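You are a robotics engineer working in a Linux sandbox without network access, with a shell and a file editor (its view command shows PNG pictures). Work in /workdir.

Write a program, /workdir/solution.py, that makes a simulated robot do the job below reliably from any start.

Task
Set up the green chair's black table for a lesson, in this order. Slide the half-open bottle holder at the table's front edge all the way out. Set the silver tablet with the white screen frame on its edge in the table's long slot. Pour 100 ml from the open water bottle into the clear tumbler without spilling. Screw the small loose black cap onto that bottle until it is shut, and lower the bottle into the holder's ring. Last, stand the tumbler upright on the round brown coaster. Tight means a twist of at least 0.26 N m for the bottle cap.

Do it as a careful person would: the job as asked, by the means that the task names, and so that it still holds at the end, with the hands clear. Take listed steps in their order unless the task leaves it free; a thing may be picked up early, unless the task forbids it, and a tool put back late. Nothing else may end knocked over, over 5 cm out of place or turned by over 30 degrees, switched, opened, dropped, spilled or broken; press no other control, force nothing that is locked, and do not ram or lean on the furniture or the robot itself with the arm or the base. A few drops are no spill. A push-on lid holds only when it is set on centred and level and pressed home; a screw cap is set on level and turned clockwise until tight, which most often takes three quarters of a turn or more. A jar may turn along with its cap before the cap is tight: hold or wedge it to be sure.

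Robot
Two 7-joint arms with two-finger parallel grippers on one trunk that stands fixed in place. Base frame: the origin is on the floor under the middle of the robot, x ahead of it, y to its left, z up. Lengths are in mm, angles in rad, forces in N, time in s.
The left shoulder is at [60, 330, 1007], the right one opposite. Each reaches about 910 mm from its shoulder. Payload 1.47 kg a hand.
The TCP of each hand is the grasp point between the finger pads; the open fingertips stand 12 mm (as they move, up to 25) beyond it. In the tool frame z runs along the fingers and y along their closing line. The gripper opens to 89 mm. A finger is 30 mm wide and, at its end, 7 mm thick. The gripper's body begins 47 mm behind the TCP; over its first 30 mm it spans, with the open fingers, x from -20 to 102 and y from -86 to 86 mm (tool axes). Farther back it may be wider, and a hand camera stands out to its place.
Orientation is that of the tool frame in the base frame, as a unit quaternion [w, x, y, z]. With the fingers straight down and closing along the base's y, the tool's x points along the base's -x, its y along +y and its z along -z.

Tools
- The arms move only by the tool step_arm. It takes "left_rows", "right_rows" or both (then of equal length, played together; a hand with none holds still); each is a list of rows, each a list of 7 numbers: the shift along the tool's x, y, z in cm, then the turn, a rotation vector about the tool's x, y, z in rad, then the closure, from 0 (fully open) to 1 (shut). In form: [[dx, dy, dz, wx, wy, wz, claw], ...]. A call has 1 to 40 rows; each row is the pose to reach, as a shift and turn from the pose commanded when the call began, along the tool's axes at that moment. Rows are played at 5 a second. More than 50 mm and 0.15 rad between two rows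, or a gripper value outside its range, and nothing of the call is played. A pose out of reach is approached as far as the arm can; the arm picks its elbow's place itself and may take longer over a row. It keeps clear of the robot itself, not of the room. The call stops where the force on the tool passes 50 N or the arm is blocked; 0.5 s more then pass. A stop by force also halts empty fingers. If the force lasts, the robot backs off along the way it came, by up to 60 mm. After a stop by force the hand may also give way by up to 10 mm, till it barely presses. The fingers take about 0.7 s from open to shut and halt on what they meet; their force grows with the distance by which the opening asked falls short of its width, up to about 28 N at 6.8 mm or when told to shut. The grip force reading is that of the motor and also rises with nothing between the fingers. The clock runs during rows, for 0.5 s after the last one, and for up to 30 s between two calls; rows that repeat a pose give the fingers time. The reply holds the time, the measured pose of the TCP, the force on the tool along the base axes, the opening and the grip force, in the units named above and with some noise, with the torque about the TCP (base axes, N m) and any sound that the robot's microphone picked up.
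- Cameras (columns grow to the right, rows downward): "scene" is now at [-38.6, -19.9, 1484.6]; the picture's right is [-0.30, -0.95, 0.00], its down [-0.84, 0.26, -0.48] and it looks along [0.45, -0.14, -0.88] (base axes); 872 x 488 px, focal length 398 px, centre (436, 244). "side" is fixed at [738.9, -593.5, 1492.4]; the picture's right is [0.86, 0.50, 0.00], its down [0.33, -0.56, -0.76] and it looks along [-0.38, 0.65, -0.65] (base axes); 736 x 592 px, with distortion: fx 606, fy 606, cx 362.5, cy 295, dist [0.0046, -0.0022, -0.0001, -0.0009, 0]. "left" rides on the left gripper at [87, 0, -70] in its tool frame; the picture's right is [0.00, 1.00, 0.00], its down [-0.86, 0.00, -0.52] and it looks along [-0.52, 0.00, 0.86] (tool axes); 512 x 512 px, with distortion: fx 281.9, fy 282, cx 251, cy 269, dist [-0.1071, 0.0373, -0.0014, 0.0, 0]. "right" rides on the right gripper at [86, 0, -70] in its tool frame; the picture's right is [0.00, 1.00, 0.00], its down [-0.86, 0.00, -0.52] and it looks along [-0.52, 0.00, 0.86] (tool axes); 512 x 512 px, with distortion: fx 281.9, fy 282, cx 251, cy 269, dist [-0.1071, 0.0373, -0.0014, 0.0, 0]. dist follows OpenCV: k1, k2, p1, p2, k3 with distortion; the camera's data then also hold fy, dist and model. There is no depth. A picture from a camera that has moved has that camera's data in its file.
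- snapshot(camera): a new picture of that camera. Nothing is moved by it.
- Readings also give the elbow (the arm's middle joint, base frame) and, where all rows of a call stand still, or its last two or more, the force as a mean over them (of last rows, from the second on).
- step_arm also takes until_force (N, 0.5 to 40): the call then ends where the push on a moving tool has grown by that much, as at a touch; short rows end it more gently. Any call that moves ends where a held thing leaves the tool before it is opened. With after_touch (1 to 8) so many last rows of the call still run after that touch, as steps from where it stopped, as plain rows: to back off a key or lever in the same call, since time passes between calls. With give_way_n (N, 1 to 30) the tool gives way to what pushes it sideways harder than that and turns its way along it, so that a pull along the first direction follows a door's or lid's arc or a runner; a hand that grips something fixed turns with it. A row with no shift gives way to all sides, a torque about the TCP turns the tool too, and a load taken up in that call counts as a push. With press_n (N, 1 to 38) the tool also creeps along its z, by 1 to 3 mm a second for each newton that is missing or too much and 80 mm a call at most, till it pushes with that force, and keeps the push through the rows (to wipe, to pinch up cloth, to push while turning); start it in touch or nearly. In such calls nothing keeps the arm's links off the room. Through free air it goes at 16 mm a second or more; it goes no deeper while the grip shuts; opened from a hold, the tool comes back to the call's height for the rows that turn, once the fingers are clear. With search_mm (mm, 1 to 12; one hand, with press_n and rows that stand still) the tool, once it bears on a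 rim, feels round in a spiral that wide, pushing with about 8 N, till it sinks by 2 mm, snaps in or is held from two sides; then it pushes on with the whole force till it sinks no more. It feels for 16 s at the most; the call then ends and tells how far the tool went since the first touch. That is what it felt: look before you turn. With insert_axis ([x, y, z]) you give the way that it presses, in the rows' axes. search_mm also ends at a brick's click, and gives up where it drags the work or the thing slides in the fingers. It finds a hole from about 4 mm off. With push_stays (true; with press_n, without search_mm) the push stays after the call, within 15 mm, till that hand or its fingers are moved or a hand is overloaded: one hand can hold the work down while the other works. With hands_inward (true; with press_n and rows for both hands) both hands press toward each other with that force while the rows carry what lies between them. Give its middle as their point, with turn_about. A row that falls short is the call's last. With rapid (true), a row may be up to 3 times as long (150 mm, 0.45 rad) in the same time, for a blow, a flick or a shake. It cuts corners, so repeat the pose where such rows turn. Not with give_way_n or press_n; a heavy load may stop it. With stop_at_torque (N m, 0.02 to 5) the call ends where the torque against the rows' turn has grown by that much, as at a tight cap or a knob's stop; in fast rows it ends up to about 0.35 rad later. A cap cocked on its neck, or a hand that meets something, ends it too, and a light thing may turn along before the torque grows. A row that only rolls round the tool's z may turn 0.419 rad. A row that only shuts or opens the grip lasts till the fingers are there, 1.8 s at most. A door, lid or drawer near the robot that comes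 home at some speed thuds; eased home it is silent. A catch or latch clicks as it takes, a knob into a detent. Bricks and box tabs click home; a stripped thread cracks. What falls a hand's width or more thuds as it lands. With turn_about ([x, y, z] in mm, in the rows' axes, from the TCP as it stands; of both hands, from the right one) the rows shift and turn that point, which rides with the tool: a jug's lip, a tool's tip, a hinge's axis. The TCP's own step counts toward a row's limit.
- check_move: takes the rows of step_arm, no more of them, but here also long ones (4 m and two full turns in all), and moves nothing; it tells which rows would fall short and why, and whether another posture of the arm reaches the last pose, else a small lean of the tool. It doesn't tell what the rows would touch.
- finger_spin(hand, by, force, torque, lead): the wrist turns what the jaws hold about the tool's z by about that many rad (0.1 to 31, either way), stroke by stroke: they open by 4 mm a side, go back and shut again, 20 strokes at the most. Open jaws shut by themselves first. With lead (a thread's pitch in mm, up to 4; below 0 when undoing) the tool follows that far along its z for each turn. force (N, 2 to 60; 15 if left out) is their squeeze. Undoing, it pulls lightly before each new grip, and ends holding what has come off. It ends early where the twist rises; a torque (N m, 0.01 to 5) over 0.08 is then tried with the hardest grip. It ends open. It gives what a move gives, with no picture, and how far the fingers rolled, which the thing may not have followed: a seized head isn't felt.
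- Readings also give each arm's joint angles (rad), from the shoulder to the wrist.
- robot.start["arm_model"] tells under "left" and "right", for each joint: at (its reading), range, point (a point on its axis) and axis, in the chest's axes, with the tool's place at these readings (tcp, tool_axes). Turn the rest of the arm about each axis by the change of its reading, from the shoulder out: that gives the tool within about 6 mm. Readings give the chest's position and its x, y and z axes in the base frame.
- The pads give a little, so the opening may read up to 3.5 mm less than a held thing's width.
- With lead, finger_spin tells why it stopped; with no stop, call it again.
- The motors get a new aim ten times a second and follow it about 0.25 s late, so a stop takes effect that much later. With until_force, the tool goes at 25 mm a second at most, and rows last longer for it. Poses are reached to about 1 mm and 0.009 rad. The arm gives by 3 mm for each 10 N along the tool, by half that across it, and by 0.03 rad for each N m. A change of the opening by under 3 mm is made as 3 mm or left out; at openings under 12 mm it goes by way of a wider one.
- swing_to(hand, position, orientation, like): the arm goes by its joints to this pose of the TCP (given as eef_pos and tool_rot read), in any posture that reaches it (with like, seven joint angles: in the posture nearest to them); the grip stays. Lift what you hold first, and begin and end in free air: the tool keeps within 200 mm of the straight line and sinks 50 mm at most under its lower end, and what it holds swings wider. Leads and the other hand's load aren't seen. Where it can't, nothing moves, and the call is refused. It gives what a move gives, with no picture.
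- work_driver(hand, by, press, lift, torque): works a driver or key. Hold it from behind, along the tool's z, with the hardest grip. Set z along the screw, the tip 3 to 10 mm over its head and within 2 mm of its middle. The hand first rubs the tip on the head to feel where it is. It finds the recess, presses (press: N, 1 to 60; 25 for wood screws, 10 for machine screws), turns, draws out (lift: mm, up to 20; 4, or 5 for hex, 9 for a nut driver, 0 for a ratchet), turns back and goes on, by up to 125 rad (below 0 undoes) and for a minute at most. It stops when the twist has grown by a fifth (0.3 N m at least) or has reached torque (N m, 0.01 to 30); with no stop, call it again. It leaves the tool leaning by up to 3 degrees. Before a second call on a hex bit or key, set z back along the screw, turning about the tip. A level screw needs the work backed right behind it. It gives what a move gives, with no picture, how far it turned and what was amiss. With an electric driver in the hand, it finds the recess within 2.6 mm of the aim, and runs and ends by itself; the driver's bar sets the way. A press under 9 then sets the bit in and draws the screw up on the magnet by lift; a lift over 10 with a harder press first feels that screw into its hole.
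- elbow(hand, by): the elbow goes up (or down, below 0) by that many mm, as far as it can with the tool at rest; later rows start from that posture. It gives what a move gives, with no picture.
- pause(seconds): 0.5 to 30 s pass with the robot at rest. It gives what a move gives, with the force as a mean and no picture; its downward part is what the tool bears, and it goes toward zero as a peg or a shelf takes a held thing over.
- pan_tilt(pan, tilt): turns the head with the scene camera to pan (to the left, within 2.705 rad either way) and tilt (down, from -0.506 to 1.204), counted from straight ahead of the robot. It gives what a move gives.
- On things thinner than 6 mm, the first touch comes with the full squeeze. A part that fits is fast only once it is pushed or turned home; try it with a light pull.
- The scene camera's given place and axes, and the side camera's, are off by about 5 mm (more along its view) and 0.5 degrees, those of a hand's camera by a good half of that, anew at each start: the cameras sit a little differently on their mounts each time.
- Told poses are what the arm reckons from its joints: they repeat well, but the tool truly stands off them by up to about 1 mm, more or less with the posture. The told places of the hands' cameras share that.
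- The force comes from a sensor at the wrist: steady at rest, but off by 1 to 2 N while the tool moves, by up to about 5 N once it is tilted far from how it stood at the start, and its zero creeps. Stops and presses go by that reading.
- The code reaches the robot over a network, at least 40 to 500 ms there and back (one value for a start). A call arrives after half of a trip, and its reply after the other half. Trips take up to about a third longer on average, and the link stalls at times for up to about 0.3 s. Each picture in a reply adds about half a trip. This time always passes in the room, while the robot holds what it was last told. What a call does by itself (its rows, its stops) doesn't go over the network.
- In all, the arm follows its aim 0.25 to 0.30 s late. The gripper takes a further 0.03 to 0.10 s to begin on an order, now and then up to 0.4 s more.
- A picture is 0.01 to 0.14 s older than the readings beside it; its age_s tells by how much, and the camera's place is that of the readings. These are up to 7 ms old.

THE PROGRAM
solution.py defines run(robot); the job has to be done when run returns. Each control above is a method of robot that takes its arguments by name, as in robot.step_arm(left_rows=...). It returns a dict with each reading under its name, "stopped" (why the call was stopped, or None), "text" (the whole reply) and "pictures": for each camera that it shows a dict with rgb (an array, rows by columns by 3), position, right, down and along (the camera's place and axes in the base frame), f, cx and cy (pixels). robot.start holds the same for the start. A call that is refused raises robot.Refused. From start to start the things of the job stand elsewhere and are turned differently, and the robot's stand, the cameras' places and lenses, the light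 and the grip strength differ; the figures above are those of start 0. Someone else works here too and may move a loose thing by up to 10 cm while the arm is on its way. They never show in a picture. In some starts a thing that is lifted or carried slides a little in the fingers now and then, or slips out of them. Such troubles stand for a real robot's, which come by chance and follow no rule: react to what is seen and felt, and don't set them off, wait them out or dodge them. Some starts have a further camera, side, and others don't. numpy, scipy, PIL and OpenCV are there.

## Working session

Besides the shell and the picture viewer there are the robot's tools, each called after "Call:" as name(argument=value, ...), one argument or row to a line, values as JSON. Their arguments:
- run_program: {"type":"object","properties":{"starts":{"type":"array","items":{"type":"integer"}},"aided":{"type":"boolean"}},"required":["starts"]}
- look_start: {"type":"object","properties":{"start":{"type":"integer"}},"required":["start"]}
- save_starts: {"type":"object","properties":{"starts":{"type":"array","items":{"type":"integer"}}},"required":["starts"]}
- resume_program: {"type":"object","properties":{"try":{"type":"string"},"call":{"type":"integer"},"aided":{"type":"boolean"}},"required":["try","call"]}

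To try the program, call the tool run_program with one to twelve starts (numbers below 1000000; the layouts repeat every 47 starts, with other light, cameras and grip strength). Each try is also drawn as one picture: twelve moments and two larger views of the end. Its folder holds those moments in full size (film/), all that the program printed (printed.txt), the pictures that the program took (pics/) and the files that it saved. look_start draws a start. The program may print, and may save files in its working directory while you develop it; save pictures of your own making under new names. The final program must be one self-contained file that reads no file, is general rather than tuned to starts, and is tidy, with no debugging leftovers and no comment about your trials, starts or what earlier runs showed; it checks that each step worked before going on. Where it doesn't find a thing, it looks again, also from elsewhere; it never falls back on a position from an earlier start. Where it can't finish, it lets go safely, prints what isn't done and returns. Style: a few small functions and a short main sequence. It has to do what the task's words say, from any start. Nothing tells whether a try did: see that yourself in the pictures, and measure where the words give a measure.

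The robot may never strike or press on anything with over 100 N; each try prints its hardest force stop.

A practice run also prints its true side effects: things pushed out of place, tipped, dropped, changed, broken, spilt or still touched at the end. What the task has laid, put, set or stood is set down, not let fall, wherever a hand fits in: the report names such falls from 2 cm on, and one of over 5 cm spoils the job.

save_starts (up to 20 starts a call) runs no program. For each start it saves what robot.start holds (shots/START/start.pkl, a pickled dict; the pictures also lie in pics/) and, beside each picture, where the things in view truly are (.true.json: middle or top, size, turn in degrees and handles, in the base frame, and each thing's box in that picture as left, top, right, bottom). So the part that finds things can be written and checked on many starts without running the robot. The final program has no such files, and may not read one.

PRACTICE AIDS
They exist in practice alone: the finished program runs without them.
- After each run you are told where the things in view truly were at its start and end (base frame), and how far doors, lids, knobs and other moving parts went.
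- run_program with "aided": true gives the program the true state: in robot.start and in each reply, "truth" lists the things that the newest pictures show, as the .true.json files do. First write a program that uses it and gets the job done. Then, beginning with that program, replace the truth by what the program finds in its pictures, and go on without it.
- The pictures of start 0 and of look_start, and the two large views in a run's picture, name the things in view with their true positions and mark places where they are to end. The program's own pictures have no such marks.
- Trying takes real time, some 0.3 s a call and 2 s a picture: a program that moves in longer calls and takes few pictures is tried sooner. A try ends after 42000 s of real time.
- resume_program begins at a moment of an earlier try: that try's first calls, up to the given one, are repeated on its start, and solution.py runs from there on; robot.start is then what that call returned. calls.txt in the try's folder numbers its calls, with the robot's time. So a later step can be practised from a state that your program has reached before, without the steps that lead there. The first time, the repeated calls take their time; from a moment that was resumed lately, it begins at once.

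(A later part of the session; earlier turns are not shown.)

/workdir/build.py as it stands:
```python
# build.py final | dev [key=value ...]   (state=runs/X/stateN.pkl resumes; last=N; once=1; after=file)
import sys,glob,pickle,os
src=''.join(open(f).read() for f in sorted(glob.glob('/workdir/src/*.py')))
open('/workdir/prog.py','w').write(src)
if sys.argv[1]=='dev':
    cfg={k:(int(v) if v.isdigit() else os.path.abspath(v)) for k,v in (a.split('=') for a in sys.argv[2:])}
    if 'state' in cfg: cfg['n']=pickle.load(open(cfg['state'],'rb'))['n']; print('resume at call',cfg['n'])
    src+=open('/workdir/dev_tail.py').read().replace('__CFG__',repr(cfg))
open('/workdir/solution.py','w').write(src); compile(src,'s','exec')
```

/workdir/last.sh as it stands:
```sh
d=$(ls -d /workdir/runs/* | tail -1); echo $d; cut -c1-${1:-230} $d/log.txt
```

```bash
cd /workdir && cat src/e_steps.py
```

```text
# ---------------------------------------------------------------- the steps

def survey(scene):
    """Finds the table, measures the cameras' mounts on its edges and the tablet's, and finds the loose things."""
    views = scene.look('scene', 'left', 'right')
    for pan, tilt in ((0, .95), (.6, .95), (-.6, .95), (0, .6), None):
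        if scene.recognise('table', views, np.array([420, 0]), 450, .45):
            break
    require('table' in scene.places, 'the table is not to be seen')
    scene.left.park()
    for stand, azimuth in (((50, -110), 160), ((130, -10), 80), ((190, -120), 0)):
        scene.overlook(scene.right, stand, (140, -60), azimuth)
        views += scene.look('right')
    scene.right.park()
    scene.find('tablet', views)
    tour = scene.tour()
    views += tour + scene.look('scene')
    places, scene.mounts = refine(views, {name: scene.places[name] for name in ('table', 'tablet')}, scene.mounts)
    scene.places = {name: place[:3] for name, place in places.items()}
    for view in views:
        view.correct(scene.mounts[view.camera])
    for name in ('bottle', 'tumbler', 'cap'):
        scene.find(name, tour)
    scene.find('coaster', [view for view in views if view.camera != 'left'])


def ring_in_table(scene, views):
    require(scene.confirm('table', views, 30), 'the table is not to be seen')
    require(scene.recognise('ring', views, scene.on_table(RING_OUT + 25, RING_Y), 45, .2), 'the ring is not to be seen')
    return scene.in_table(spot(scene.places['ring'], TOP))


def slide_holder_out(scene):
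    """Hooks the shut fingers into the ring and draws the holder to its stop."""
    arm, axes = scene.right, scene.hand_axes(90, 90)
    scene.left.park()
    arm.travel([(scene.on_table(x, RING_Y, -2), axes) for x in (RING_OUT + 20, RING_OUT - 30)])
    arm.grip(0)
    arm.move(scene.on_table(RING_OUT + 20, RING_Y, 190))
    ring = ring_in_table(scene, scene.look('right'))
    arm.move(scene.on_table(ring[0] - 17, RING_Y, 40))
    require(not arm.feel(-42 * UP, 6, 25), 'the fingers missed the ring')
    arm.move(scene.on_table(RING_OUT - 20, RING_Y, -2), speed=30)
    arm.feel(scene.on_table(RING_OUT - 36, RING_Y, -2) - arm.position, 4.5, 10)
    arm.move(arm.position + 8 * heading(scene.places['table'][2]), speed=30)
    arm.move(scene.on_table(RING_OUT + 20, RING_Y, 190) * [1, 1, 1] * [0, 0, 1] + arm.position * [1, 1, 0])
    require(ring_in_table(scene, scene.look('right'))[0] < RING_OUT + 2.5, 'the holder is not all the way out')
    arm.park()


def steady_table(scene):
    """Presses the left hand's fingers on a free spot, as the chair swivels under the least sideways push."""
    arm, options = scene.left, []
    for x, y, azimuth in itertools.product((30, 90), (270, 310, 220), (-140, 80, -90, 170)):
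        poses = [(scene.on_table(x, y, TIPS + height), scene.hand_axes(azimuth, 90)) for height in (120, 60, 0)]
        options.append((scene.clearance(poses, hand_points(0)), poses))
    poses, = scene.choose(arm, options)
    arm.travel(poses)
    arm.grip(0)
    arm.move(poses[-1][0] + 15 * UP)
    require(arm.feel(-25 * UP, 3), 'the left hand did not meet the table')
    arm.follow([arm.pose] * 4, press_n=11, push_stays=True)


def drag_tablet(scene, shift):
    """Slides the tablet by the shut fingertips on its dark screen."""
    arm, tablet = scene.right, scene.places['tablet']
    poses = [(spot(tablet, TOP + TIPS + height), scene.hand_axes(0, 90)) for height in (150, 70, 25)]
    scene.approach(arm, 'tablet', poses, ['right'])
    require(arm.feel(-25 * UP, 3), 'the right hand did not meet the tablet')
    count = int(np.linalg.norm(shift) / 4) + 1
    arm.follow(between(arm.pose, (arm.position + shift, arm.axes), np.r_[0, 0, 0, np.linspace(0, 1, count + 1)]), press_n=8)
    arm.way_out = np.zeros(3)
    arm.move(arm.position + 140 * UP)
    scene.places['tablet'] = scene.places['tablet'] + shift


def overhang_tablet(scene):
    """Slides the tablet clear of the coaster, then until one end stands out over the table's right edge."""
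    arm, steadied = scene.right, False
    if 'tablet' not in scene.places:
        scene.find('tablet')
    arm.travel([(spot(scene.places['tablet'], TOP + TIPS), scene.hand_axes(0, 90))])
    arm.grip(0)
    for _ in range(6):
        views = scene.look('right', 'scene')
        require(scene.confirm('table', views, 30), 'the table is not to be seen')
        require(scene.recognise('tablet', views, scene.places['tablet'], 130, .4), 'the tablet is not to be seen')
        scene.confirm('coaster', views, 30)
        tablet, coaster = (scene.in_table(spot(scene.places[name], TOP)) for name in ('tablet', 'coaster'))
        overlap = tablet[0] + TABLET_WIDTH / 2 + 52 - coaster[0]
        if 0 < overlap < 60 and abs(coaster[1] - tablet[1]) < 150:
            shift = [-overlap - 5, 0, 0]
        elif abs(tablet[1] + 166) > 5:
            shift = [0, -166 - tablet[1], 0]
        else:
            scene.left.withdraw()
            return
        if not steadied:
            steady_table(scene)
            steadied = True
        drag_tablet(scene, yaw(scene.places['table'][2]) @ shift)
    raise Failure('the tablet does not slide')


def lower_into_slot(scene, arm, y, axes):
    """Lowers the upright tablet until it bears on the slot's floor, feeling to either side if it meets the rim."""
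    seated = TABLET_WIDTH / 2 - SLOT_DEPTH
    for x in (0, 3, -3, 6, -6):
        arm.move(scene.on_table(x, y, seated + SLOT_DEPTH + 14), axes, speed=60)
        arm.feel(-(SLOT_DEPTH + 14) * UP, 6, 10)
        require(arm.holds(), 'the tablet slipped out')
        if arm.position[2] < TOP + seated + 5:
            return
        arm.move(arm.position + 14 * UP, speed=40)
    raise Failure('the tablet does not go into the slot')


def stand_tablet(scene):
    """Pinches the tablet's free end and stands it in the slot on the long edge that has no buttons."""
    overhang_tablet(scene)
    arm, inset = scene.right, TABLET_LENGTH / 2 - 21
    scene.locate('tablet')
    tablet = scene.places['tablet']
    along = heading(tablet[2] + 90)
    pinch = spot(tablet, TOP + 5) - inset * along
    flat, upright = hand_axes(tablet[2] + 100, 0, 90), scene.hand_axes(90, 8)
    poses = [(pinch - back * along, flat) for back in (90, 45, 0)]
    above_slot = scene.on_table(0, -45 - inset, TABLET_WIDTH / 2 + 25)
    arm.travel([*poses, (above_slot, upright)])
    arm.grip(44)
    scene.approach(arm, 'tablet', poses, ['left', 'scene'])
    arm.take('tablet', tablet, (4, 12))
    arm.move(arm.position + 25 * UP, speed=40)
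    arm.move(spot(arm.position, above_slot[2]) + 30 * along, upright, speed=110)
    require(arm.holds(), 'the tablet slipped out')
    require(scene.confirm('table', scene.look('left', 'scene'), 30), 'the table is not to be seen')
    arm.move(above_slot, speed=70)
    lower_into_slot(scene, arm, -45 - inset, upright)
    arm.release(16)
    arm.grip(89)
    arm.way_out = -70 * heading(scene.places['table'][2] + 90)
    arm.withdraw()
    scene.places.pop('tablet')
    scene.tablet_edge = 0, -45, TABLET_WIDTH - SLOT_DEPTH
    scene.look('left', 'right', 'scene')


GRIP_HEIGHT = 60  # where the right hand holds the bottle


def tilted(tumbler, upright, direction, angle):
    """The pose that tips the bottle towards the direction, with its lip over the tumbler once water may run."""
    sine, cosine, neck = np.sin(np.radians(angle)), np.cos(np.radians(angle)), BOTTLE_HEIGHT - GRIP_HEIGHT
    back = max(104, neck * sine + MOUTH_RADIUS * cosine + 14)
    lip = TOP + TUMBLER_HEIGHT + np.interp(angle, [60, 70, 80, 90], [36, 22, 14, 12])
    z = max(TOP + 94, lip - neck * cosine + MOUTH_RADIUS * sine)
    return spot(tumbler, z) - back * heading(direction), turn(angle * heading(direction + 90)) @ upright


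def take_bottle(scene):
    """Grips the bottle from the side, along the roomiest way."""
    arm, options = scene.right, []
    scene.locate('bottle', 'tumbler')
    bottle = scene.places['bottle']
    for azimuth in (90, 80, 100, 70, 110, 60, 120, 50, 130, 40):
        axes = scene.hand_axes(azimuth, 8)
        poses = [(spot(bottle, TOP + GRIP_HEIGHT) - back * axes[:, 2], axes) for back in (95, 45, 0)]
        swept = [*poses, (poses[0][0] + 60 * UP, axes)]
        options.append((scene.clearance(swept, hand_points(86), ['bottle']), poses))
    poses, = scene.choose(arm, options)
    arm.travel(poses)
    arm.grip(86)
    scene.approach(arm, 'bottle', poses, ['left'])
    arm.take('bottle', scene.places['bottle'], (56, 72))


def plan_pour(scene):
    """The right hand's upright axes and the direction to tip in, with the points that it sweeps."""
    arm, tumbler, options = scene.right, scene.places['tumbler'], []
    hand, bottle = hand_points(arm.width), arm.load[1]
    for aside, azimuth in itertools.product((-90, -45, 0), (80, 65, 95, 50, 110, 35, 125, 20)):
        upright = yaw(scene.places['table'][2] + azimuth - np.degrees(np.arctan2(arm.axes[1, 2], arm.axes[0, 2]))) @ arm.axes
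        direction = scene.places['table'][2] + azimuth + aside
        poses = [tilted(tumbler, upright, direction, angle) for angle in (0, 25, 50, 75, 100)]
        gap = min(scene.clearance(poses, hand, ['bottle']), scene.clearance(poses, bottle, ['bottle', 'tumbler']) + 14)
        options.append((gap, poses, direction))
    poses, direction = scene.choose(arm, options)
    return poses[0][1], direction, np.vstack([position + np.vstack([hand, bottle]) @ axes.T for position, axes in poses])


def watch_tumbler(scene, swept):
    """Brings the left camera close to the tumbler, looking down at its near wall past the bottle."""
    arm, tumbler, options = scene.left, scene.places['tumbler'], []
    hand = hand_points(89)
    for azimuth in (-80, -65, -95, -50, -110, -35, -125, -20, -140, 0):
        axes = scene.hand_axes(azimuth, 8)
        pose = spot(tumbler, TOP + 78) - 120 * heading(scene.places['table'][2] + azimuth), axes
        cloud = pose[0] + hand[::3] @ axes.T
        gap = np.linalg.norm(cloud[:, None] - swept[::7], axis=2).min() - 25
        options.append((min(gap, scene.clearance([pose], hand, ['bottle'])), [pose]))
    poses, = scene.choose(arm, options)
    arm.travel(poses)
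    arm.grip(89)
    return poses[0]


def meter_out(scene, upright, direction):
    """Tips the bottle by ever smaller steps until the left camera sees the portion in the tumbler."""
    arm, tumbler = scene.right, scene.places['tumbler']

    def tip(angles):
        stopped = arm.follow([tilted(tumbler, upright, direction, angle) for angle in angles])
        require(not stopped and arm.holds(), 'the bottle met something or slipped')

    angle, poured = 50., 0.
    tip(np.linspace(0, angle, 12))
    while True:
        before, poured = poured, water_in(scene.look('left')[0], tumbler)
        if poured > PORTION - 4 or angle > 108:
            break
        angle += np.clip((PORTION - poured - .5 * max(poured - before, 0)) / 25, 0, 2)
        tip([angle] * 3)
    tip(np.r_[np.arange(angle - 4, 0, -5), 0])
    require(poured > PORTION - 4, 'the portion was not reached')


def pour(scene):
    """Pours the portion and sets the bottle down on a free spot, where the right hand keeps it."""
    arm = scene.right
    take_bottle(scene)
    arm.move(arm.position + 30 * UP, speed=30)
    require(arm.holds(), 'the bottle slipped out')
    scene.locate('tumbler')
    upright, direction, swept = plan_pour(scene)
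    scene.carry(arm, *tilted(scene.places['tumbler'], upright, direction, 0))
    watch = watch_tumbler(scene, swept)
    scene.left.move(*watch)
    require(scene.confirm('tumbler', scene.look('left')), 'the tumbler is no longer where it was')
    meter_out(scene, upright, direction)
    scene.look('left')
    scene.left.withdraw()
    set_bottle_down(scene)


def set_bottle_down(scene):
    """Stands the bottle where the left hand has room both for it and for the cap."""
    arm, options = scene.right, []
    points = np.vstack([hand_points(89), arm.load[1]])
    for x, y, azimuth in itertools.product((150, 120, 180, 210), (70, 30, 110, -10, -50), (85, 100, 70)):
        axes = yaw(scene.places['table'][2] + azimuth - np.degrees(np.arctan2(arm.axes[1, 2], arm.axes[0, 2]))) @ arm.axes
        position = scene.on_table(x, y, GRIP_HEIGHT)
        gap = scene.clearance([(position, axes), (position - 90 * axes[:, 2], axes)], points, ['bottle'])
        gap = min(gap, apart(position, scene.places['cap']) - 125)
        if apart(position, scene.left.pivots[1]) < 620:
            options.append((gap, [(position, axes)]))
    ((position, axes),), = scene.choose(arm, options)
    scene.carry(arm, position + 22 * UP, axes)
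    require(arm.feel(-34 * UP, 2.5, 10), 'the bottle did not meet the table')
    arm.origin, arm.way_out = arm.pose, -95 * axes[:, 2]
    scene.places['bottle'] = spot(arm.position, 0)


def take_cap(scene):
    """Grips the cap from two sides in turn, which centres it between the left fingers."""
    arm, cap, options = scene.left, scene.places['cap'], []
    for azimuth in (-60, -90, -30, -120, 0, -150):
        poses = [(spot(cap, TOP + height), scene.hand_axes(azimuth, 90)) for height in (130, 70, 26)]
        turned = between(poses[-1], (poses[-1][0], scene.hand_axes(azimuth + 90, 90)))
        options.append((scene.clearance(poses + turned, hand_points(50), ['cap']), poses + turned[-1:]))
    poses, = scene.choose(arm, options)
    arm.travel(poses)
    arm.grip(50)
    scene.approach(arm, 'cap', poses[:-1], ['left'])
    arm.grip(0)
    arm.grip(50)
    arm.move(arm.position, poses[-1][1], speed=180)
    arm.take('cap', arm.position, (28, 35))


def screw_cap_on(scene):
    """Sets the cap on the neck and turns it tight while the right hand holds the bottle on the table."""
    arm = scene.left
    if not scene.right.holds():
        take_bottle(scene)
    scene.locate('bottle', 'cap')
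    views = []
    for azimuth in (-120, 60):
        arm.travel([(spot(scene.places['bottle'], TOP + 240), scene.hand_axes(azimuth, 90))])
        arm.move(spot(scene.places['bottle'], TOP + 240))
        views += scene.look('left')
    require(scene.confirm('bottle', views), 'the neck is not to be seen')
    take_cap(scene)
    scene.look('left')
    on_neck = spot(scene.places['bottle'], TOP + BOTTLE_HEIGHT + arm.position[2] - TOP)
    arm.move(spot(arm.position, on_neck[2] + 20))
    arm.move(on_neck + 20 * UP, scene.hand_axes(0, 90))
    require(arm.holds(), 'the cap slipped out')
    scene.look('left')
    arm.move(on_neck + 5 * UP, speed=30)
    arm.feel(-20 * UP, 3, 8)
    arm.follow([arm.pose] * 3, press_n=6, search_mm=3)
    arm.load, arm.way_out = None, np.zeros(3)
    for _ in range(3):
        reply = arm.call('finger_spin', hand='left', by=14, force=20, torque=TWIST, lead=3)
        arm.claw = 1 - arm.width / 89
        if reply['stopped']:
            break
    require('torque asked' in (reply['stopped'] or ''), 'the cap does not get tight')
    scene.look('left')
    scene.places.pop('cap')


def stow_bottle(scene):
    """Carries the shut bottle by its cap and lowers it into the holder's ring."""
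    arm, bottle = scene.left, scene.places['bottle']
    arm.move(spot(bottle, TOP + SHUT_HEIGHT + 4), speed=40)
    arm.take('bottle', bottle, (28, 38))
    scene.right.release()
    scene.right.withdraw()
    arm.move(arm.position + 25 * UP, speed=40)
    require(arm.holds(), 'the bottle slipped out')
    axes = scene.hand_axes(0, 90)
    scene.carry(arm, scene.on_table(RING_OUT, RING_Y, arm.position[2] - TOP), axes)
    require(scene.confirm('table', scene.look('left', 'scene'), 30), 'the table is not to be seen')
    arm.move(scene.on_table(RING_OUT, RING_Y, SHUT_HEIGHT + 4), axes, speed=40)
    arm.feel(-(TOP - RING_FLOOR + 8) * UP, 2.5, 20)
    require(arm.position[2] < RING_FLOOR + SHUT_HEIGHT + 16, 'the bottle does not go into the ring')
    arm.release(62)
    scene.places['bottle'] = spot(arm.position, 0)
    arm.withdraw()


def serve_tumbler(scene):
    """Takes the tumbler just under its rim and stands it on the coaster."""
    arm, options = scene.right, []
    scene.locate('tumbler', 'coaster')
    scene.left.park()
    tumbler, coaster, height = scene.places['tumbler'], scene.places['coaster'], TUMBLER_HEIGHT - 14
    for pitch, azimuth in itertools.product((45, 65, 85), (45, 60, 30, 80, 15, 100)):
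        axes = scene.hand_axes(azimuth, pitch)
        poses = [(spot(tumbler, TOP + height) - back * axes[:, 2], axes) for back in (130, 65, 0)]
        poses.append((spot(coaster, TOP + height + 6), scene.hand_axes(min(azimuth, 30), pitch)))
        options.append((scene.clearance(poses, hand_points(89), ['tumbler']), poses))
    poses, = scene.choose(arm, options)
    arm.travel(poses)
    arm.grip(89)
    scene.approach(arm, 'tumbler', poses[:-1], ['right'])
    arm.take('tumbler', scene.places['tumbler'], (72, 83))
    arm.move(arm.position + 24 * UP, speed=30)
    require(arm.holds(), 'the tumbler slipped out')
    scene.carry(arm, poses[-1][0] + 18 * UP, poses[-1][1])
    require(scene.confirm('coaster', scene.look('right', 'scene')), 'the coaster is no longer where it was')
    arm.move(spot(scene.places['coaster'], arm.position[2]), speed=30)
    require(arm.feel(-30 * UP, 3, 10), 'the tumbler did not meet the coaster')
    arm.release()
    scene.places['tumbler'] = spot(arm.position, 0)
    arm.move(arm.position - 120 * arm.axes[:, 2], speed=50)
    arm.way_out = np.zeros(3)
    require(scene.confirm('tumbler', scene.look('right'), 20), 'the tumbler is not on the coaster')
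    arm.park()


STEPS = [('find the things', survey), ('slide the holder out', slide_holder_out),
         ('stand the tablet in the slot', stand_tablet), ('pour the water', pour),
         ('screw the cap on', screw_cap_on), ('lower the bottle into the ring', stow_bottle),
         ('stand the tumbler on the coaster', serve_tumbler)]


def attempt(scene, title, step):
    """Tries a step a few times, clearing the hands after each miss."""
    for _ in range(4):
        try:
            step(scene)
            return True
        except (Failure, scene.robot.Refused) as trouble:
            print(f'Could not {title}: {trouble}.')
            scene.let_go()
    return False


def run(robot):
    scene = Scene(robot)
    for index, (title, step) in enumerate(STEPS):
        if not attempt(scene, title, step):
            print('Not done:', '; '.join(title for title, _ in STEPS[index:]))
            return
    print('The table is set up.')
```

```bash
cd /workdir && python build.py dev once=1 && echo ok
```

```text
ok
```

Call:
run_program(
  starts=[0],
  aided=true,
)

```text
start 0: the program ran to its end; ended at 185 s after 107 calls; force stops 0; side effects: chair table is still touched; picture: runs/022_start0/film.png
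truly, at the start (base frame, mm): green chair bottle holder middle [301.0, 164.0, 759.0], slid to 60.0 (shut 0.0, open 102.0); tablet middle [452.0, -170.0, 775.0], turned -180.0 degrees; green chair tablet slot top [315.0, -85.0, 757.0], turned -89.0 degrees; water bottle middle [489.0, 46.0, 857.0], turned -97.0 degrees; tumbler middle [605.0, 143.0, 816.0], turned 125.0 degrees; green chair bottle holder ring top [276.0, 164.0, 710.0], turned -89.0 degrees; coaster middle [653.0, -83.0, 773.0], turned -95.0 degrees; bottle cap middle [470.0, 150.0, 777.0], turned -90.0 degrees; green chair holder stirrup middle [294.0, 164.0, 724.0], turned to -37.1 degrees (shut -90.0, open 0.0)
truly, at the end (base frame, mm): green chair bottle holder middle [261.0, 156.0, 759.0], slid to 102.0 (shut 0.0, open 102.0); tablet middle [464.0, -227.0, 775.0], turned -177.0 degrees; green chair tablet slot top [321.0, -91.0, 757.0], turned -87.0 degrees; water bottle middle [493.0, 44.0, 857.0], turned -96.0 degrees; tumbler middle [607.0, 143.0, 816.0], turned 126.0 degrees; green chair bottle holder ring top [236.0, 155.0, 710.0], turned -87.0 degrees; coaster middle [660.0, -82.0, 773.0], turned -94.0 degrees; green chair holder stirrup middle [236.0, 155.0, 718.0], turned to -0.0 degrees (shut -90.0, open 0.0); bottle cap middle [472.0, 147.0, 777.0], turned -89.0 degrees; silver tablet volume up button middle [534.0, -280.0, 776.0], slid to -0.0 (shut 0.0, open 0.0); green chair table middle [504.0, -23.0, 761.0], turned to -0.0 degrees (shut 0.0, open 268.0)
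truly, parts that move: green chair bottle holder slides from 0 (shut) to 102 (open) mm: 60 at the start, 60 to 102 on the way, 102 at the end; green chair holder stirrup turns from -90 (shut) to 0 (open) degrees: -37.1 at the start, -37.1 to 0 on the way, -0 at the end; green chair table turns from 0 (shut) to 268 (open) degrees: -0 at the start, -0 to -0 on the way, -0 at the end; green chair table bracket turns from 0 (shut) to -100 (open) degrees: 0 at the start, 0 to 0 on the way, 0 at the end; silver tablet power button slides from 0 (shut) to 0 (open) mm: -0 at the start, -0 to -0 on the way, -0 at the end; silver tablet volume down button slides from 0 (shut) to 0 (open) mm: -0 at the start, -0 to -0 on the way, -0 at the end; silver tablet volume up button slides from 0 (shut) to 0 (open) mm: -0 at the start, -0 to -0 on the way, -0 at the end
EXC <run_path>.Failure: the tablet does not slide
```

```bash
cd /workdir; sh last.sh 250
```

```text
/workdir/runs/022_start0
== step 0 find the things at call 0
  see table slr span 450 score 0.71 ok [307.5 -85.4   1.3] err [-7.5 -0.4] true [315.0, -85.0, 757.0] None
#4 5s park/travel l [329.8, 480.5, 1099.9] F [0.1, 0.3, 0.1] w 88.8 q [ 0.8 -0.9 -0.7  2.1 -0.6  1.8 -0.9]   
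#5 7s overlook/travel r [359.5, -194.4, 1079.8] F [0.0, -0.2, 0.1] w 88.8 q [ 0.6 -0.8 -0.1  2.5 -0.1  1.2 -2.3]   
#7 11s overlook/travel r [437.5, -92.1, 1080.6] F [0.0, -0.1, 0.1] w 88.8 q [ 0.8 -0.1 -0.1  1.8 -0.2  1.5 -0.8]   
#9 13s overlook/travel r [500.4, -201.3, 1080.0] F [0.2, 0.2, 0.1] w 88.8 q [ 0.5  0.  -0.3  1.7  0.2  1.6  0.1]   
#11 16s park/travel r [329.4, -480.0, 1099.8] F [0.2, 0.2, -0.1] w 88.8 q [ 0.2 -0.7 -0.5  2.2 -0.3  1.6 -1.2]   
  see tablet slrrrr span 330 score 0.88 ok [ 449.  -171.     0.3] err [-3. -1.] true [452.0, -170.0, 775.0] 90
#12 20s overlook/travel l [413.9, 67.0, 1079.3] F [0.3, 0.2, -0.5] w 88.8 q [ 0.4 -0.3  0.2  2.1 -0.1  1.1 -2.6]   
#14 24s overlook/travel l [455.9, 23.7, 1079.6] F [-0.2, 0.1, -0.4] w 88.8 q [ 0.1  0.1  0.6  1.7 -0.2  1.4 -0.8]   
#16 26s overlook/travel l [504.0, 100.3, 1080.2] F [-0.2, 0.0, 0.0] w 88.8 q [0.2 0.  0.2 1.7 0.1 1.4 0.4]   
#18 29s overlook/travel l [451.7, 148.3, 1080.1] F [-0.1, 0.1, 0.0] w 88.8 q [-0.5 -0.4  0.6  2.1  0.5  1.3  1.4]   
  see bottle llll span 330 score 0.60 ok [488.5  46.9   0. ] err [-0.5  0.9] true [489.0, 46.0, 857.0] 0
  see tumbler llll span 330 score 0.67 ok [604.4 143.5   0. ] err [-0.6  0.5] true [605.0, 143.0, 816.0] 0
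  see cap llll span 330 score 0.70 ok [469.1 151.5   0. ] err [-0.9  1.5] true [470.0, 150.0, 777.0] 0
  see coaster srrrrs span 330 score 0.67 ok [650.4 -85.4   0. ] err [-2.6 -2.4] true [653.0, -83.0, 773.0] 0
== step 1 slide the holder out at call 20
#21 37s park/travel l [329.6, 480.5, 1100.0] F [0.0, 0.0, 0.1] w 88.8 q [ 0.8 -0.9 -0.7  2.1 -0.6  1.8 -0.9]   
#22 40s slide_holder_out/travel r [254.2, 161.4, 1061.0] F [0.0, 0.1, 0.0] w 88.8 q [ 1.   0.2  0.2  1.6 -0.   1.4 -0.4]   
#23 43s slide_holder_out/grip r [252.8, 163.5, 1059.9] F [-0.2, -0.2, -0.1] w 0.0 q [ 1.   0.2  0.2  1.6 -0.   1.4 -0.4]   
#24 45s slide_holder_out/move r [251.9, 162.5, 959.7] F [0.1, 0.1, 0.4] w 0.0 q [ 1.1  0.2  0.1  1.8 -0.   1.1 -0.4]   
  see table r span 30 score 0.44 ok [312.2 -85.9   1.4] err [-2.8 -0.9] true [315.0, -85.0, 757.0] None
  see ring r span 45 score 0.44 ok [273.4 161.7   0. ] err [-2.6 -2.3] true [276.0, 164.0, 710.0] None
#26 48s slide_holder_out/move r [256.7, 163.3, 810.2] F [0.0, 0.2, 0.2] w 0.0 q [ 1.1  0.4  0.1  2.  -0.1  0.7 -0.4]   
#27 50s slide_holder_out/feel r [256.4, 162.7, 768.2] F [0.4, -0.1, 0.1] w 0.0 q [ 1.1  0.5  0.1  2.  -0.1  0.6 -0.3] {'until_force': 6}  
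#28 53s slide_holder_out/move r [212.0, 161.7, 768.2] F [2.4, -1.1, 0.2] w 0.0 q [ 1.2  0.5  0.1  2.1 -0.1  0.6 -0.3]   
#29 55s slide_holder_out/feel r [208.9, 161.6, 768.3] F [1.7, -0.6, 0.0] w 0.0 q [ 1.2  0.5  0.1  2.1 -0.1  0.6 -0.3] {'until_force': 4.5}  stopped in row 5 (right hand): the force on the tool changed by as much as was asked; the commanded pose now l
#30 56s slide_holder_out/move r [217.0, 162.8, 768.3] F [0.0, 0.3, -0.1] w 0.0 q [ 1.2  0.5  0.1  2.1 -0.1  0.6 -0.3]   
#31 59s slide_holder_out/move r [217.7, 162.7, 960.4] F [0.0, 0.0, -0.2] w 0.0 q [ 1.1  0.2  0.1  1.9 -0.   1.1 -0.3]   
  see table r span 30 score 0.54 ok [312.7 -86.2   1.6] err [-1.3 -1.2] true [314.0, -85.0, 757.0] None
  see ring r span 45 score 0.80 ok [231.3 161.9   0. ] err [-2.7 -0.1] true [234.0, 162.0, 710.0] None
#33 61s withdraw/move r [217.5, 163.2, 1059.1] F [0.2, 0.0, 0.1] w 0.0 q [ 1.1  0.1  0.2  1.6 -0.   1.4 -0.3]   
#34 64s park/travel r [331.0, -479.9, 1100.0] F [0.0, 0.1, 0.1] w 0.0 q [ 0.2 -0.7 -0.5  2.2 -0.3  1.6 -1.2]   
== step 2 stand the tablet in the slot at call 34
#35 67s overhang_tablet/travel r [450.9, -171.5, 1060.2] F [-0.2, 0.1, 0.0] w 0.0 q [ 0.2 -0.2  0.1  2.   0.   1.4  0.3]   
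#36 69s overhang_tablet/grip r [450.6, -172.5, 1060.5] F [-0.1, -0.1, -0.2] w 0.0 q [ 0.2 -0.2  0.1  2.   0.   1.4  0.3]   
  see table rs span 30 score 0.75 ok [313.1 -85.6   1.3] err [-0.9 -0.6] true [314.0, -85.0, 757.0] None
  see tablet rs span 130 score 0.96 ok [ 450.3 -172.2    0.2] err [-1.7 -2.2] true [452.0, -170.0, 775.0] 90
  see coaster rs span 30 score 0.49 ok [650.2 -85.8   0. ] err [-2.8 -2.8] true [653.0, -83.0, 773.0] 0
  choose steady_table option 0/24 gap 56 (0.1s)
#39 73s steady_table/travel l [337.6, 184.7, 1059.8] F [-0.2, -0.4, -0.5] w 88.8 q [ 0.  -0.6  0.3  2.3  0.2  1.4 -2.1]   
#40 75s steady_table/grip l [337.6, 185.1, 1060.0] F [0.0, -0.2, -0.1] w 0.0 q [ 0.  -0.6  0.3  2.3  0.2  1.4 -2.1]   
#41 78s steady_table/move l [336.2, 185.5, 808.9] F [0.2, -0.4, -0.2] w 0.0 q [ 0.  -0.2  0.5  2.8  0.2  0.6 -2.1]   
#42 80s steady_table/feel l [335.9, 186.0, 794.0] F [0.2, -0.3, 0.0] w 0.0 q [ 0.  -0.2  0.5  2.8  0.2  0.5 -2.1] {'until_force': 3}  stopped in row 7 (left hand): the force on the tool changed by as much as was asked; the commanded pose now li
#43 82s overhang_tablet/steady_table l [336.2, 185.7, 793.9] F [-2.3, 1.5, 10.1] w 0.0 q [ 0.  -0.2  0.5  2.8  0.2  0.5 -2.1] {'press_n': 11}  
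  see tablet r span 12 score 0.98 ok [ 450.5 -172.3    0.2] err [-1.5 -2.3] true [452.0, -170.0, 775.0] 90
#45 85s approach/move r [449.8, -172.1, 943.8] F [0.0, 0.1, -0.1] w 0.0 q [ 0.2 -0.1  0.2  2.3  0.   1.   0.3]   
  see tablet r span 12 score 0.96 ok [ 450.7 -170.4    0.3] err [-1.3 -0.4] true [452.0, -170.0, 775.0] 90
#47 88s approach/move r [451.1, -170.3, 864.3] F [0.1, 0.2, 0.2] w 0.0 q [ 0.2 -0.   0.2  2.4  0.   0.8  0.4]   
  see tablet r span 12 score 0.89 ok [ 450.4 -169.2    0.3] err [-1.6  0.8] true [452.0, -170.0, 775.0] 90
#49 91s approach/move r [450.6, -169.1, 818.6] F [0.1, 0.1, -0.1] w 0.0 q [ 0.2  0.1  0.2  2.4 -0.   0.6  0.4]   
#50 93s drag_tablet/feel r [450.7, -168.8, 803.1] F [0.1, 0.2, 0.5] w 0.0 q [ 0.2  0.1  0.2  2.4 -0.   0.6  0.4] {'until_force': 3}  stopped in row 8 (right hand): the force on the tool changed by as much as was asked; the commanded pose now l
#51 99s overhang_tablet/drag_tablet r [454.2, -242.1, 803.2] F [-0.8, 5.5, 8.7] w 0.0 q [0.1 0.1 0.1 2.5 0.  0.6 0.2] {'press_n': 8}  
#52 101s drag_tablet/move r [453.0, -245.3, 939.4] F [0.0, 0.1, -0.2] w 0.0 q [ 0.1 -0.2  0.1  2.3  0.   1.   0.2]   
  see table rs span 30 score 0.56 ok [314.9 -87.6   1.6] err [-2.1 -0.6] true [317.0, -87.0, 757.0] None
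  see tablet rs span 130 score 0.92 ok [ 455.3 -225.9    1.1] err [-1.7 -0.9] true [457.0, -225.0, 775.0] 90
  see coaster rs span 30 score 0.34 ok [650.1 -85.9   0. ] err [-4.9 -2.9] true [655.0, -83.0, 773.0] 0
  see tablet r span 12 score 0.96 ok [ 455.3 -224.9    1.3] err [-1.7  0.1] true [457.0, -225.0, 775.0] 90
#56 104s approach/move r [455.0, -224.4, 943.6] F [0.3, -0.3, -0.1] w 0.0 q [ 0.1 -0.2  0.1  2.3  0.   1.   0.2]   
  see tablet r span 12 score 0.95 ok [ 455.  -225.1    1.2] err [-2.  -0.1] true [457.0, -225.0, 775.0] 90
#58 108s approach/move r [455.0, -225.3, 863.6] F [0.0, 0.2, 0.2] w 0.0 q [ 0.1 -0.   0.1  2.4  0.   0.8  0.2]   
  see tablet r span 12 score 0.88 ok [ 454.9 -223.3    1.3] err [-2.1  1.7] true [457.0, -225.0, 775.0] 90
#60 110s approach/move r [455.4, -223.4, 818.8] F [-0.1, 0.0, 0.0] w 0.0 q [ 0.1  0.1  0.1  2.5 -0.   0.6  0.2]   
#61 113s drag_tablet/feel r [454.4, -223.8, 803.3] F [-0.5, -0.3, 1.0] w 0.0 q [ 0.1  0.1  0.1  2.5 -0.   0.6  0.2] {'until_force': 3}  stopped in row 8 (right hand): the force on the tool changed by as much as was asked; the commanded pose now l
#62 116s overhang_tablet/drag_tablet r [457.2, -245.1, 803.4] F [-0.8, 4.6, 7.2] w 0.0 q [ 0.1  0.1  0.1  2.5 -0.   0.6  0.2] {'press_n': 8}  
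#63 118s drag_tablet/move r [455.2, -246.9, 939.0] F [0.0, 0.2, 0.0] w 0.0 q [ 0.1 -0.2  0.1  2.3  0.   1.   0.2]   
  see table rs span 30 score 0.57 ok [316.3 -88.1   1.8] err [-1.7 -0.1] true [318.0, -88.0, 757.0] None
  see tablet rs span 130 score 0.92 ok [ 457.6 -225.8    1.7] err [-1.4 -0.8] true [459.0, -225.0, 775.0] 90
  see coaster rs span 30 score 0.35 ok [651.3 -85.1   0. ] err [-4.7 -2.1] true [656.0, -83.0, 773.0] 0
  see tablet r span 12 score 0.97 ok [ 457.4 -224.9    1.9] err [-1.6  0.1] true [459.0, -225.0, 775.0] 90
#67 121s approach/move r [457.8, -224.2, 944.2] F [0.1, -0.1, -0.2] w 0.0 q [ 0.1 -0.2  0.1  2.3  0.   1.   0.2]   
  see tablet r span 12 score 0.96 ok [ 457.4 -225.2    1.8] err [-1.6 -0.2] true [459.0, -225.0, 775.0] 90
#69 124s approach/move r [457.0, -225.6, 863.9] F [0.1, 0.1, 0.2] w 0.0 q [ 0.1 -0.   0.1  2.4  0.   0.8  0.2]   
  see tablet r span 12 score 0.87 ok [ 457.3 -223.7    1.8] err [-1.7  1.3] true [459.0, -225.0, 775.0] 90
#71 127s approach/move r [457.9, -223.4, 818.8] F [0.2, 0.4, 0.2] w 0.0 q [ 0.1  0.1  0.1  2.4 -0.   0.6  0.2]   
#72 130s drag_tablet/feel r [457.5, -223.7, 803.1] F [-0.1, 0.1, 0.4] w 0.0 q [ 0.1  0.1  0.1  2.5 -0.   0.6  0.2] {'until_force': 3}  stopped in row 8 (right hand): the force on the tool changed by as much as was asked; the commanded pose now l
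#73 132s overhang_tablet/drag_tablet r [459.7, -245.2, 803.1] F [0.1, 4.6, 6.8] w 0.0 q [ 0.1  0.1  0.1  2.5 -0.   0.6  0.2] {'press_n': 8}  
#74 135s drag_tablet/move r [458.2, -247.5, 939.2] F [-0.1, -0.1, -0.2] w 0.0 q [ 0.1 -0.2  0.1  2.3  0.   1.   0.2]   
  see table rs span 30 score 0.57 ok [317.3 -88.9   2. ] err [-1.7 -0.9] true [319.0, -88.0, 757.0] None
  see tablet rs span 130 score 0.92 ok [ 459.  -226.4    1.9] err [-1.  -0.4] true [460.0, -226.0, 775.0] 90
  see coaster rs span 30 score 0.36 ok [653.6 -85.    0. ] err [-3.4 -3. ] true [657.0, -82.0, 773.0] 0
  see tablet r span 12 score 0.97 ok [ 458.8 -225.3    2.1] err [-1.2  0.7] true [460.0, -226.0, 775.0] 90
#78 138s approach/move r [458.1, -224.7, 944.0] F [-0.1, -0.1, -0.1] w 0.0 q [ 0.1 -0.2  0.1  2.3  0.   1.   0.2]   
  see tablet r span 12 score 0.95 ok [ 458.8 -225.5    2.1] err [-1.2  0.5] true [460.0, -226.0, 775.0] 90
#80 142s approach/move r [459.2, -225.6, 863.0] F [-0.1, 0.2, 0.2] w 0.0 q [ 0.1 -0.   0.1  2.4  0.   0.8  0.2]   
  see tablet r span 12 score 0.86 ok [ 458.5 -224.     2. ] err [-1.5  1. ] true [460.0, -225.0, 775.0] 90
#82 144s approach/move r [458.1, -223.6, 819.4] F [-0.1, 0.3, 0.1] w 0.0 q [ 0.1  0.1  0.1  2.4 -0.   0.6  0.2]   
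#83 146s drag_tablet/feel r [458.5, -223.3, 803.1] F [-0.1, 0.0, 0.6] w 0.0 q [ 0.1  0.1  0.1  2.5 -0.   0.6  0.2] {'until_force': 3}  stopped in row 8 (right hand): the force on the tool changed by as much as was asked; the commanded pose now l
#84 149s overhang_tablet/drag_tablet r [460.2, -244.6, 803.1] F [-0.8, 5.3, 8.0] w 0.0 q [ 0.1  0.1  0.1  2.5 -0.   0.6  0.2] {'press_n': 8}  
#85 152s drag_tablet/move r [459.8, -246.9, 939.0] F [0.1, 0.1, -0.1] w 0.0 q [ 0.1 -0.2  0.1  2.3  0.   1.   0.2]   
  see table rs span 30 score 0.57 ok [318.2 -90.    2.2] err [-1.8  0. ] true [320.0, -90.0, 757.0] None
  see tablet rs span 130 score 0.93 ok [ 460.4 -226.8    2.1] err [-1.6 -0.8] true [462.0, -226.0, 775.0] 90
  see coaster rs span 30 score 0.34 ok [654.2 -84.7   0. ] err [-3.8 -2.7] true [658.0, -82.0, 773.0] 0
  see tablet r span 12 score 0.96 ok [ 460.3 -225.9    2.3] err [-1.7  0.1] true [462.0, -226.0, 775.0] 90
#89 155s approach/move r [459.8, -225.8, 943.8] F [-0.1, 0.3, 0.1] w 0.0 q [ 0.1 -0.2  0.1  2.3  0.   1.   0.2]   
  see tablet r span 12 score 0.95 ok [ 460.1 -226.3    2.3] err [-1.9 -0.3] true [462.0, -226.0, 775.0] 90
#91 158s approach/move r [459.6, -226.0, 864.1] F [-0.1, 0.3, 0.3] w 0.0 q [ 0.1 -0.   0.2  2.4  0.   0.8  0.2]   
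  see tablet r span 12 score 0.87 ok [ 459.9 -224.8    2.3] err [-2.1  1.2] true [462.0, -226.0, 775.0] 90
#93 161s approach/move r [460.2, -225.5, 819.0] F [-0.1, 0.0, 0.4] w 0.0 q [ 0.1  0.1  0.1  2.4 -0.   0.6  0.2]   
#94 163s drag_tablet/feel r [459.9, -225.3, 803.3] F [0.1, 0.3, 0.2] w 0.0 q [ 0.1  0.1  0.1  2.4 -0.   0.6  0.2] {'until_force': 3}  stopped in row 8 (right hand): the force on the tool changed by as much as was asked; the commanded pose now l
#95 166s overhang_tablet/drag_tablet r [462.2, -246.4, 803.0] F [-0.7, 5.1, 7.7] w 0.0 q [ 0.1  0.1  0.1  2.5 -0.   0.6  0.2] {'press_n': 8}  
#96 168s drag_tablet/move r [461.5, -248.8, 939.6] F [0.1, 0.4, -0.3] w 0.0 q [ 0.1 -0.2  0.1  2.3  0.   1.   0.1]   
  see table rs span 30 score 0.57 ok [319.  -90.4   2.2] err [-2.  -0.4] true [321.0, -90.0, 757.0] None
  see tablet rs span 130 score 0.93 ok [ 461.4 -227.3    2.1] err [-1.6 -1.3] true [463.0, -226.0, 775.0] 90
  see coaster rs span 30 score 0.36 ok [654.7 -84.7   0. ] err [-4.3 -2.7] true [659.0, -82.0, 773.0] 0
  see tablet r span 12 score 0.96 ok [ 461.2 -226.     2.3] err [-1.8  0. ] true [463.0, -226.0, 775.0] 90
#100 171s approach/move r [460.2, -225.5, 943.7] F [0.1, 0.2, -0.1] w 0.0 q [ 0.1 -0.2  0.1  2.3  0.   1.   0.2]   
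  see tablet r span 12 score 0.95 ok [ 461.2 -226.5    2.4] err [-1.8 -0.5] true [463.0, -226.0, 775.0] 90
#102 175s approach/move r [461.4, -226.4, 863.7] F [-0.2, 0.1, 0.0] w 0.0 q [ 0.1 -0.   0.2  2.4  0.   0.8  0.2]   
  see tablet r span 12 score 0.87 ok [ 460.9 -224.8    2.4] err [-2.1  1.2] true [463.0, -226.0, 775.0] 90
#104 177s approach/move r [461.3, -225.0, 818.6] F [0.5, 0.3, 0.2] w 0.0 q [ 0.1  0.1  0.2  2.4 -0.   0.6  0.2]   
#105 180s drag_tablet/feel r [460.9, -225.5, 803.3] F [-0.1, 0.4, 0.6] w 0.0 q [ 0.1  0.1  0.2  2.4 -0.   0.6  0.2] {'until_force': 3}  stopped in row 8 (right hand): the force on the tool changed by as much as was asked; the commanded pose now l
#106 183s overhang_tablet/drag_tablet r [462.7, -246.3, 803.3] F [-0.9, 5.3, 7.9] w 0.0 q [ 0.1  0.1  0.1  2.5 -0.   0.6  0.2] {'press_n': 8}  
#107 185s drag_tablet/move r [462.6, -247.9, 939.0] F [0.3, 0.5, -0.3] w 0.0 q [ 0.1 -0.2  0.1  2.3  0.   1.   0.1]   
Traceback (most recent call last):
  File "solution.py", line 988, in run
    step(scene)
    ~~~~^^^^^^^
  File "solution.py", line 657, in stand_tablet
    overhang_tablet(scene)
    ~~~~~~~~~~~~~~~^^^^^^^
  File "solution.py", line 639, in overhang_tablet
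    raise Failure('the tablet does not slide')
<run_path>.Failure: the tablet does not slide

PRINT EXC <run_path>.Failure: the tablet does not slide
```

View /workdir/runs/022_start0/film.png

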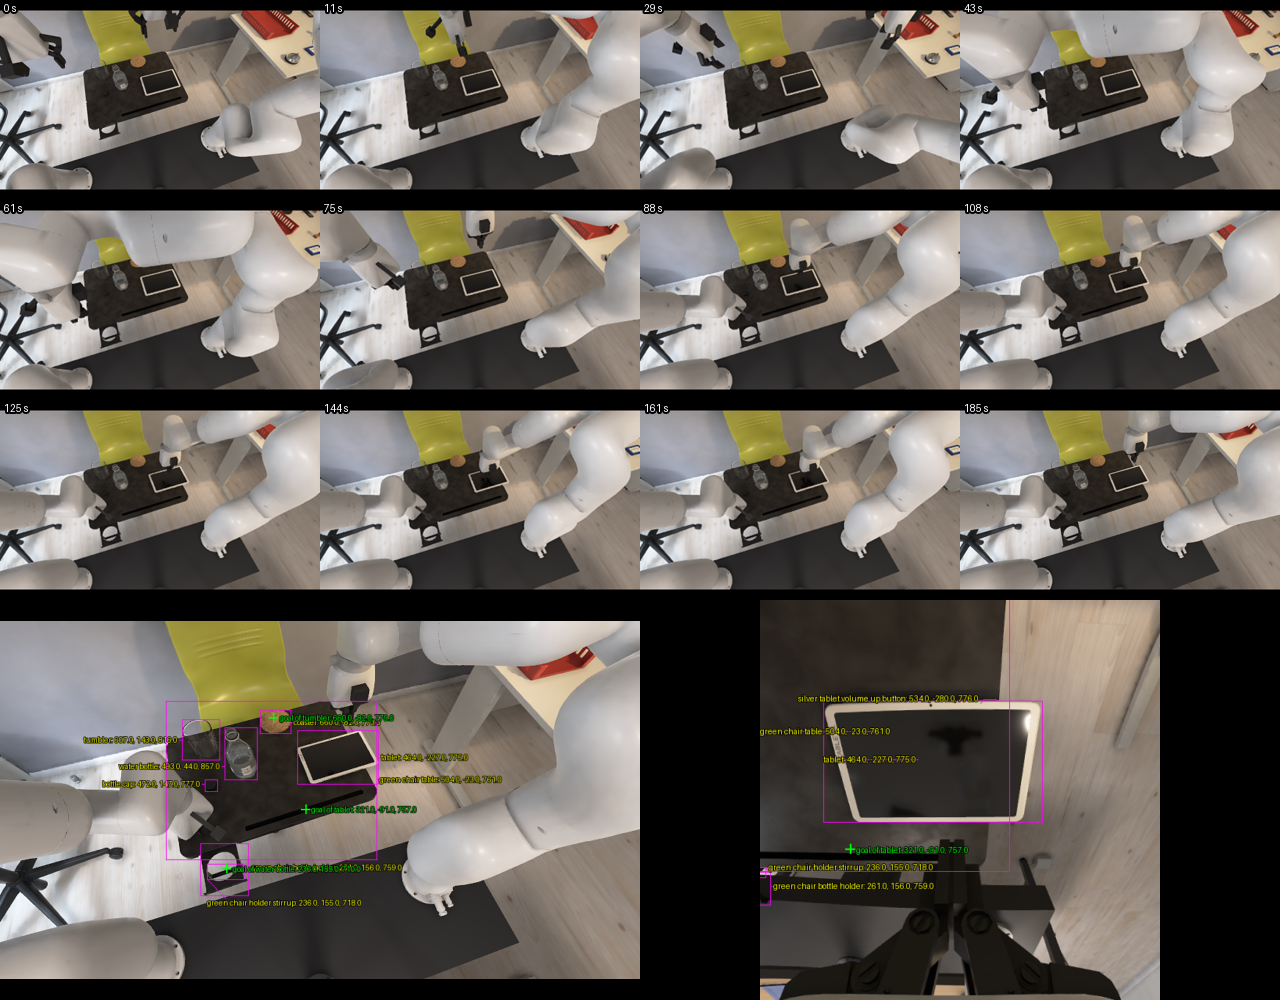

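```bash
cd /workdir && ls runs/ runs/008_start0 runs/006_start0; cat runs/008_start0/calls.txt | cut -c1-220 | head -70
```

```text
runs/:
003_start0
004_start0
005_start0
006_start0
007_start0
008_start0
009_start0
010_start0
011_start0
012_start0
013_start0
014_start0
015_start0
016_start0
017_start0
018_start0
019_start0
020_start0
021_start0
021_start109
021_start13
021_start167
021_start21
021_start71
022_start0

runs/006_start0:
calls.txt
film
film.png
pics
printed.txt
solution.py

runs/008_start0:
calls.txt
film
film.png
log.txt
pics
printed.txt
solution.py
1 1.7 s step_arm
2 4.2 s step_arm
3 6.7 s step_arm
4 8.2 s step_arm
5 11.8 s step_arm
6 12.1 s snapshot
7 13.3 s step_arm
8 14.6 s step_arm
9 15.0 s snapshot
10 16.8 s step_arm
11 18.4 s step_arm
12 20.9 s step_arm
13 21.2 s snapshot
14 23.7 s step_arm
15 26.0 s step_arm
16 27.7 s step_arm
17 29.4 s step_arm
18 31.2 s step_arm
19 31.6 s snapshot
20 33.6 s step_arm
21 33.9 s snapshot
22 35.9 s step_arm
23 36.3 s snapshot
24 38.1 s step_arm
25 40.1 s step_arm
26 42.7 s step_arm
27 44.6 s swing_to
28 44.9 s snapshot
29 46.7 s step_arm
30 49.6 s swing_to
31 51.2 s step_arm
32 51.6 s snapshot
33 55.4 s step_arm
34 55.8 s snapshot
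35 57.6 s step_arm
36 57.9 s snapshot
37 59.7 s step_arm
38 61.5 s pause
39 61.9 s snapshot
40 64.3 s step_arm
41 64.6 s snapshot
42 69.7 s step_arm
43 72.5 s pause
44 72.9 s snapshot
45 73.4 s snapshot
46 76.8 s step_arm
47 77.1 s snapshot
48 77.6 s snapshot
49 80.5 s step_arm
50 80.8 s snapshot
51 81.3 s snapshot
```

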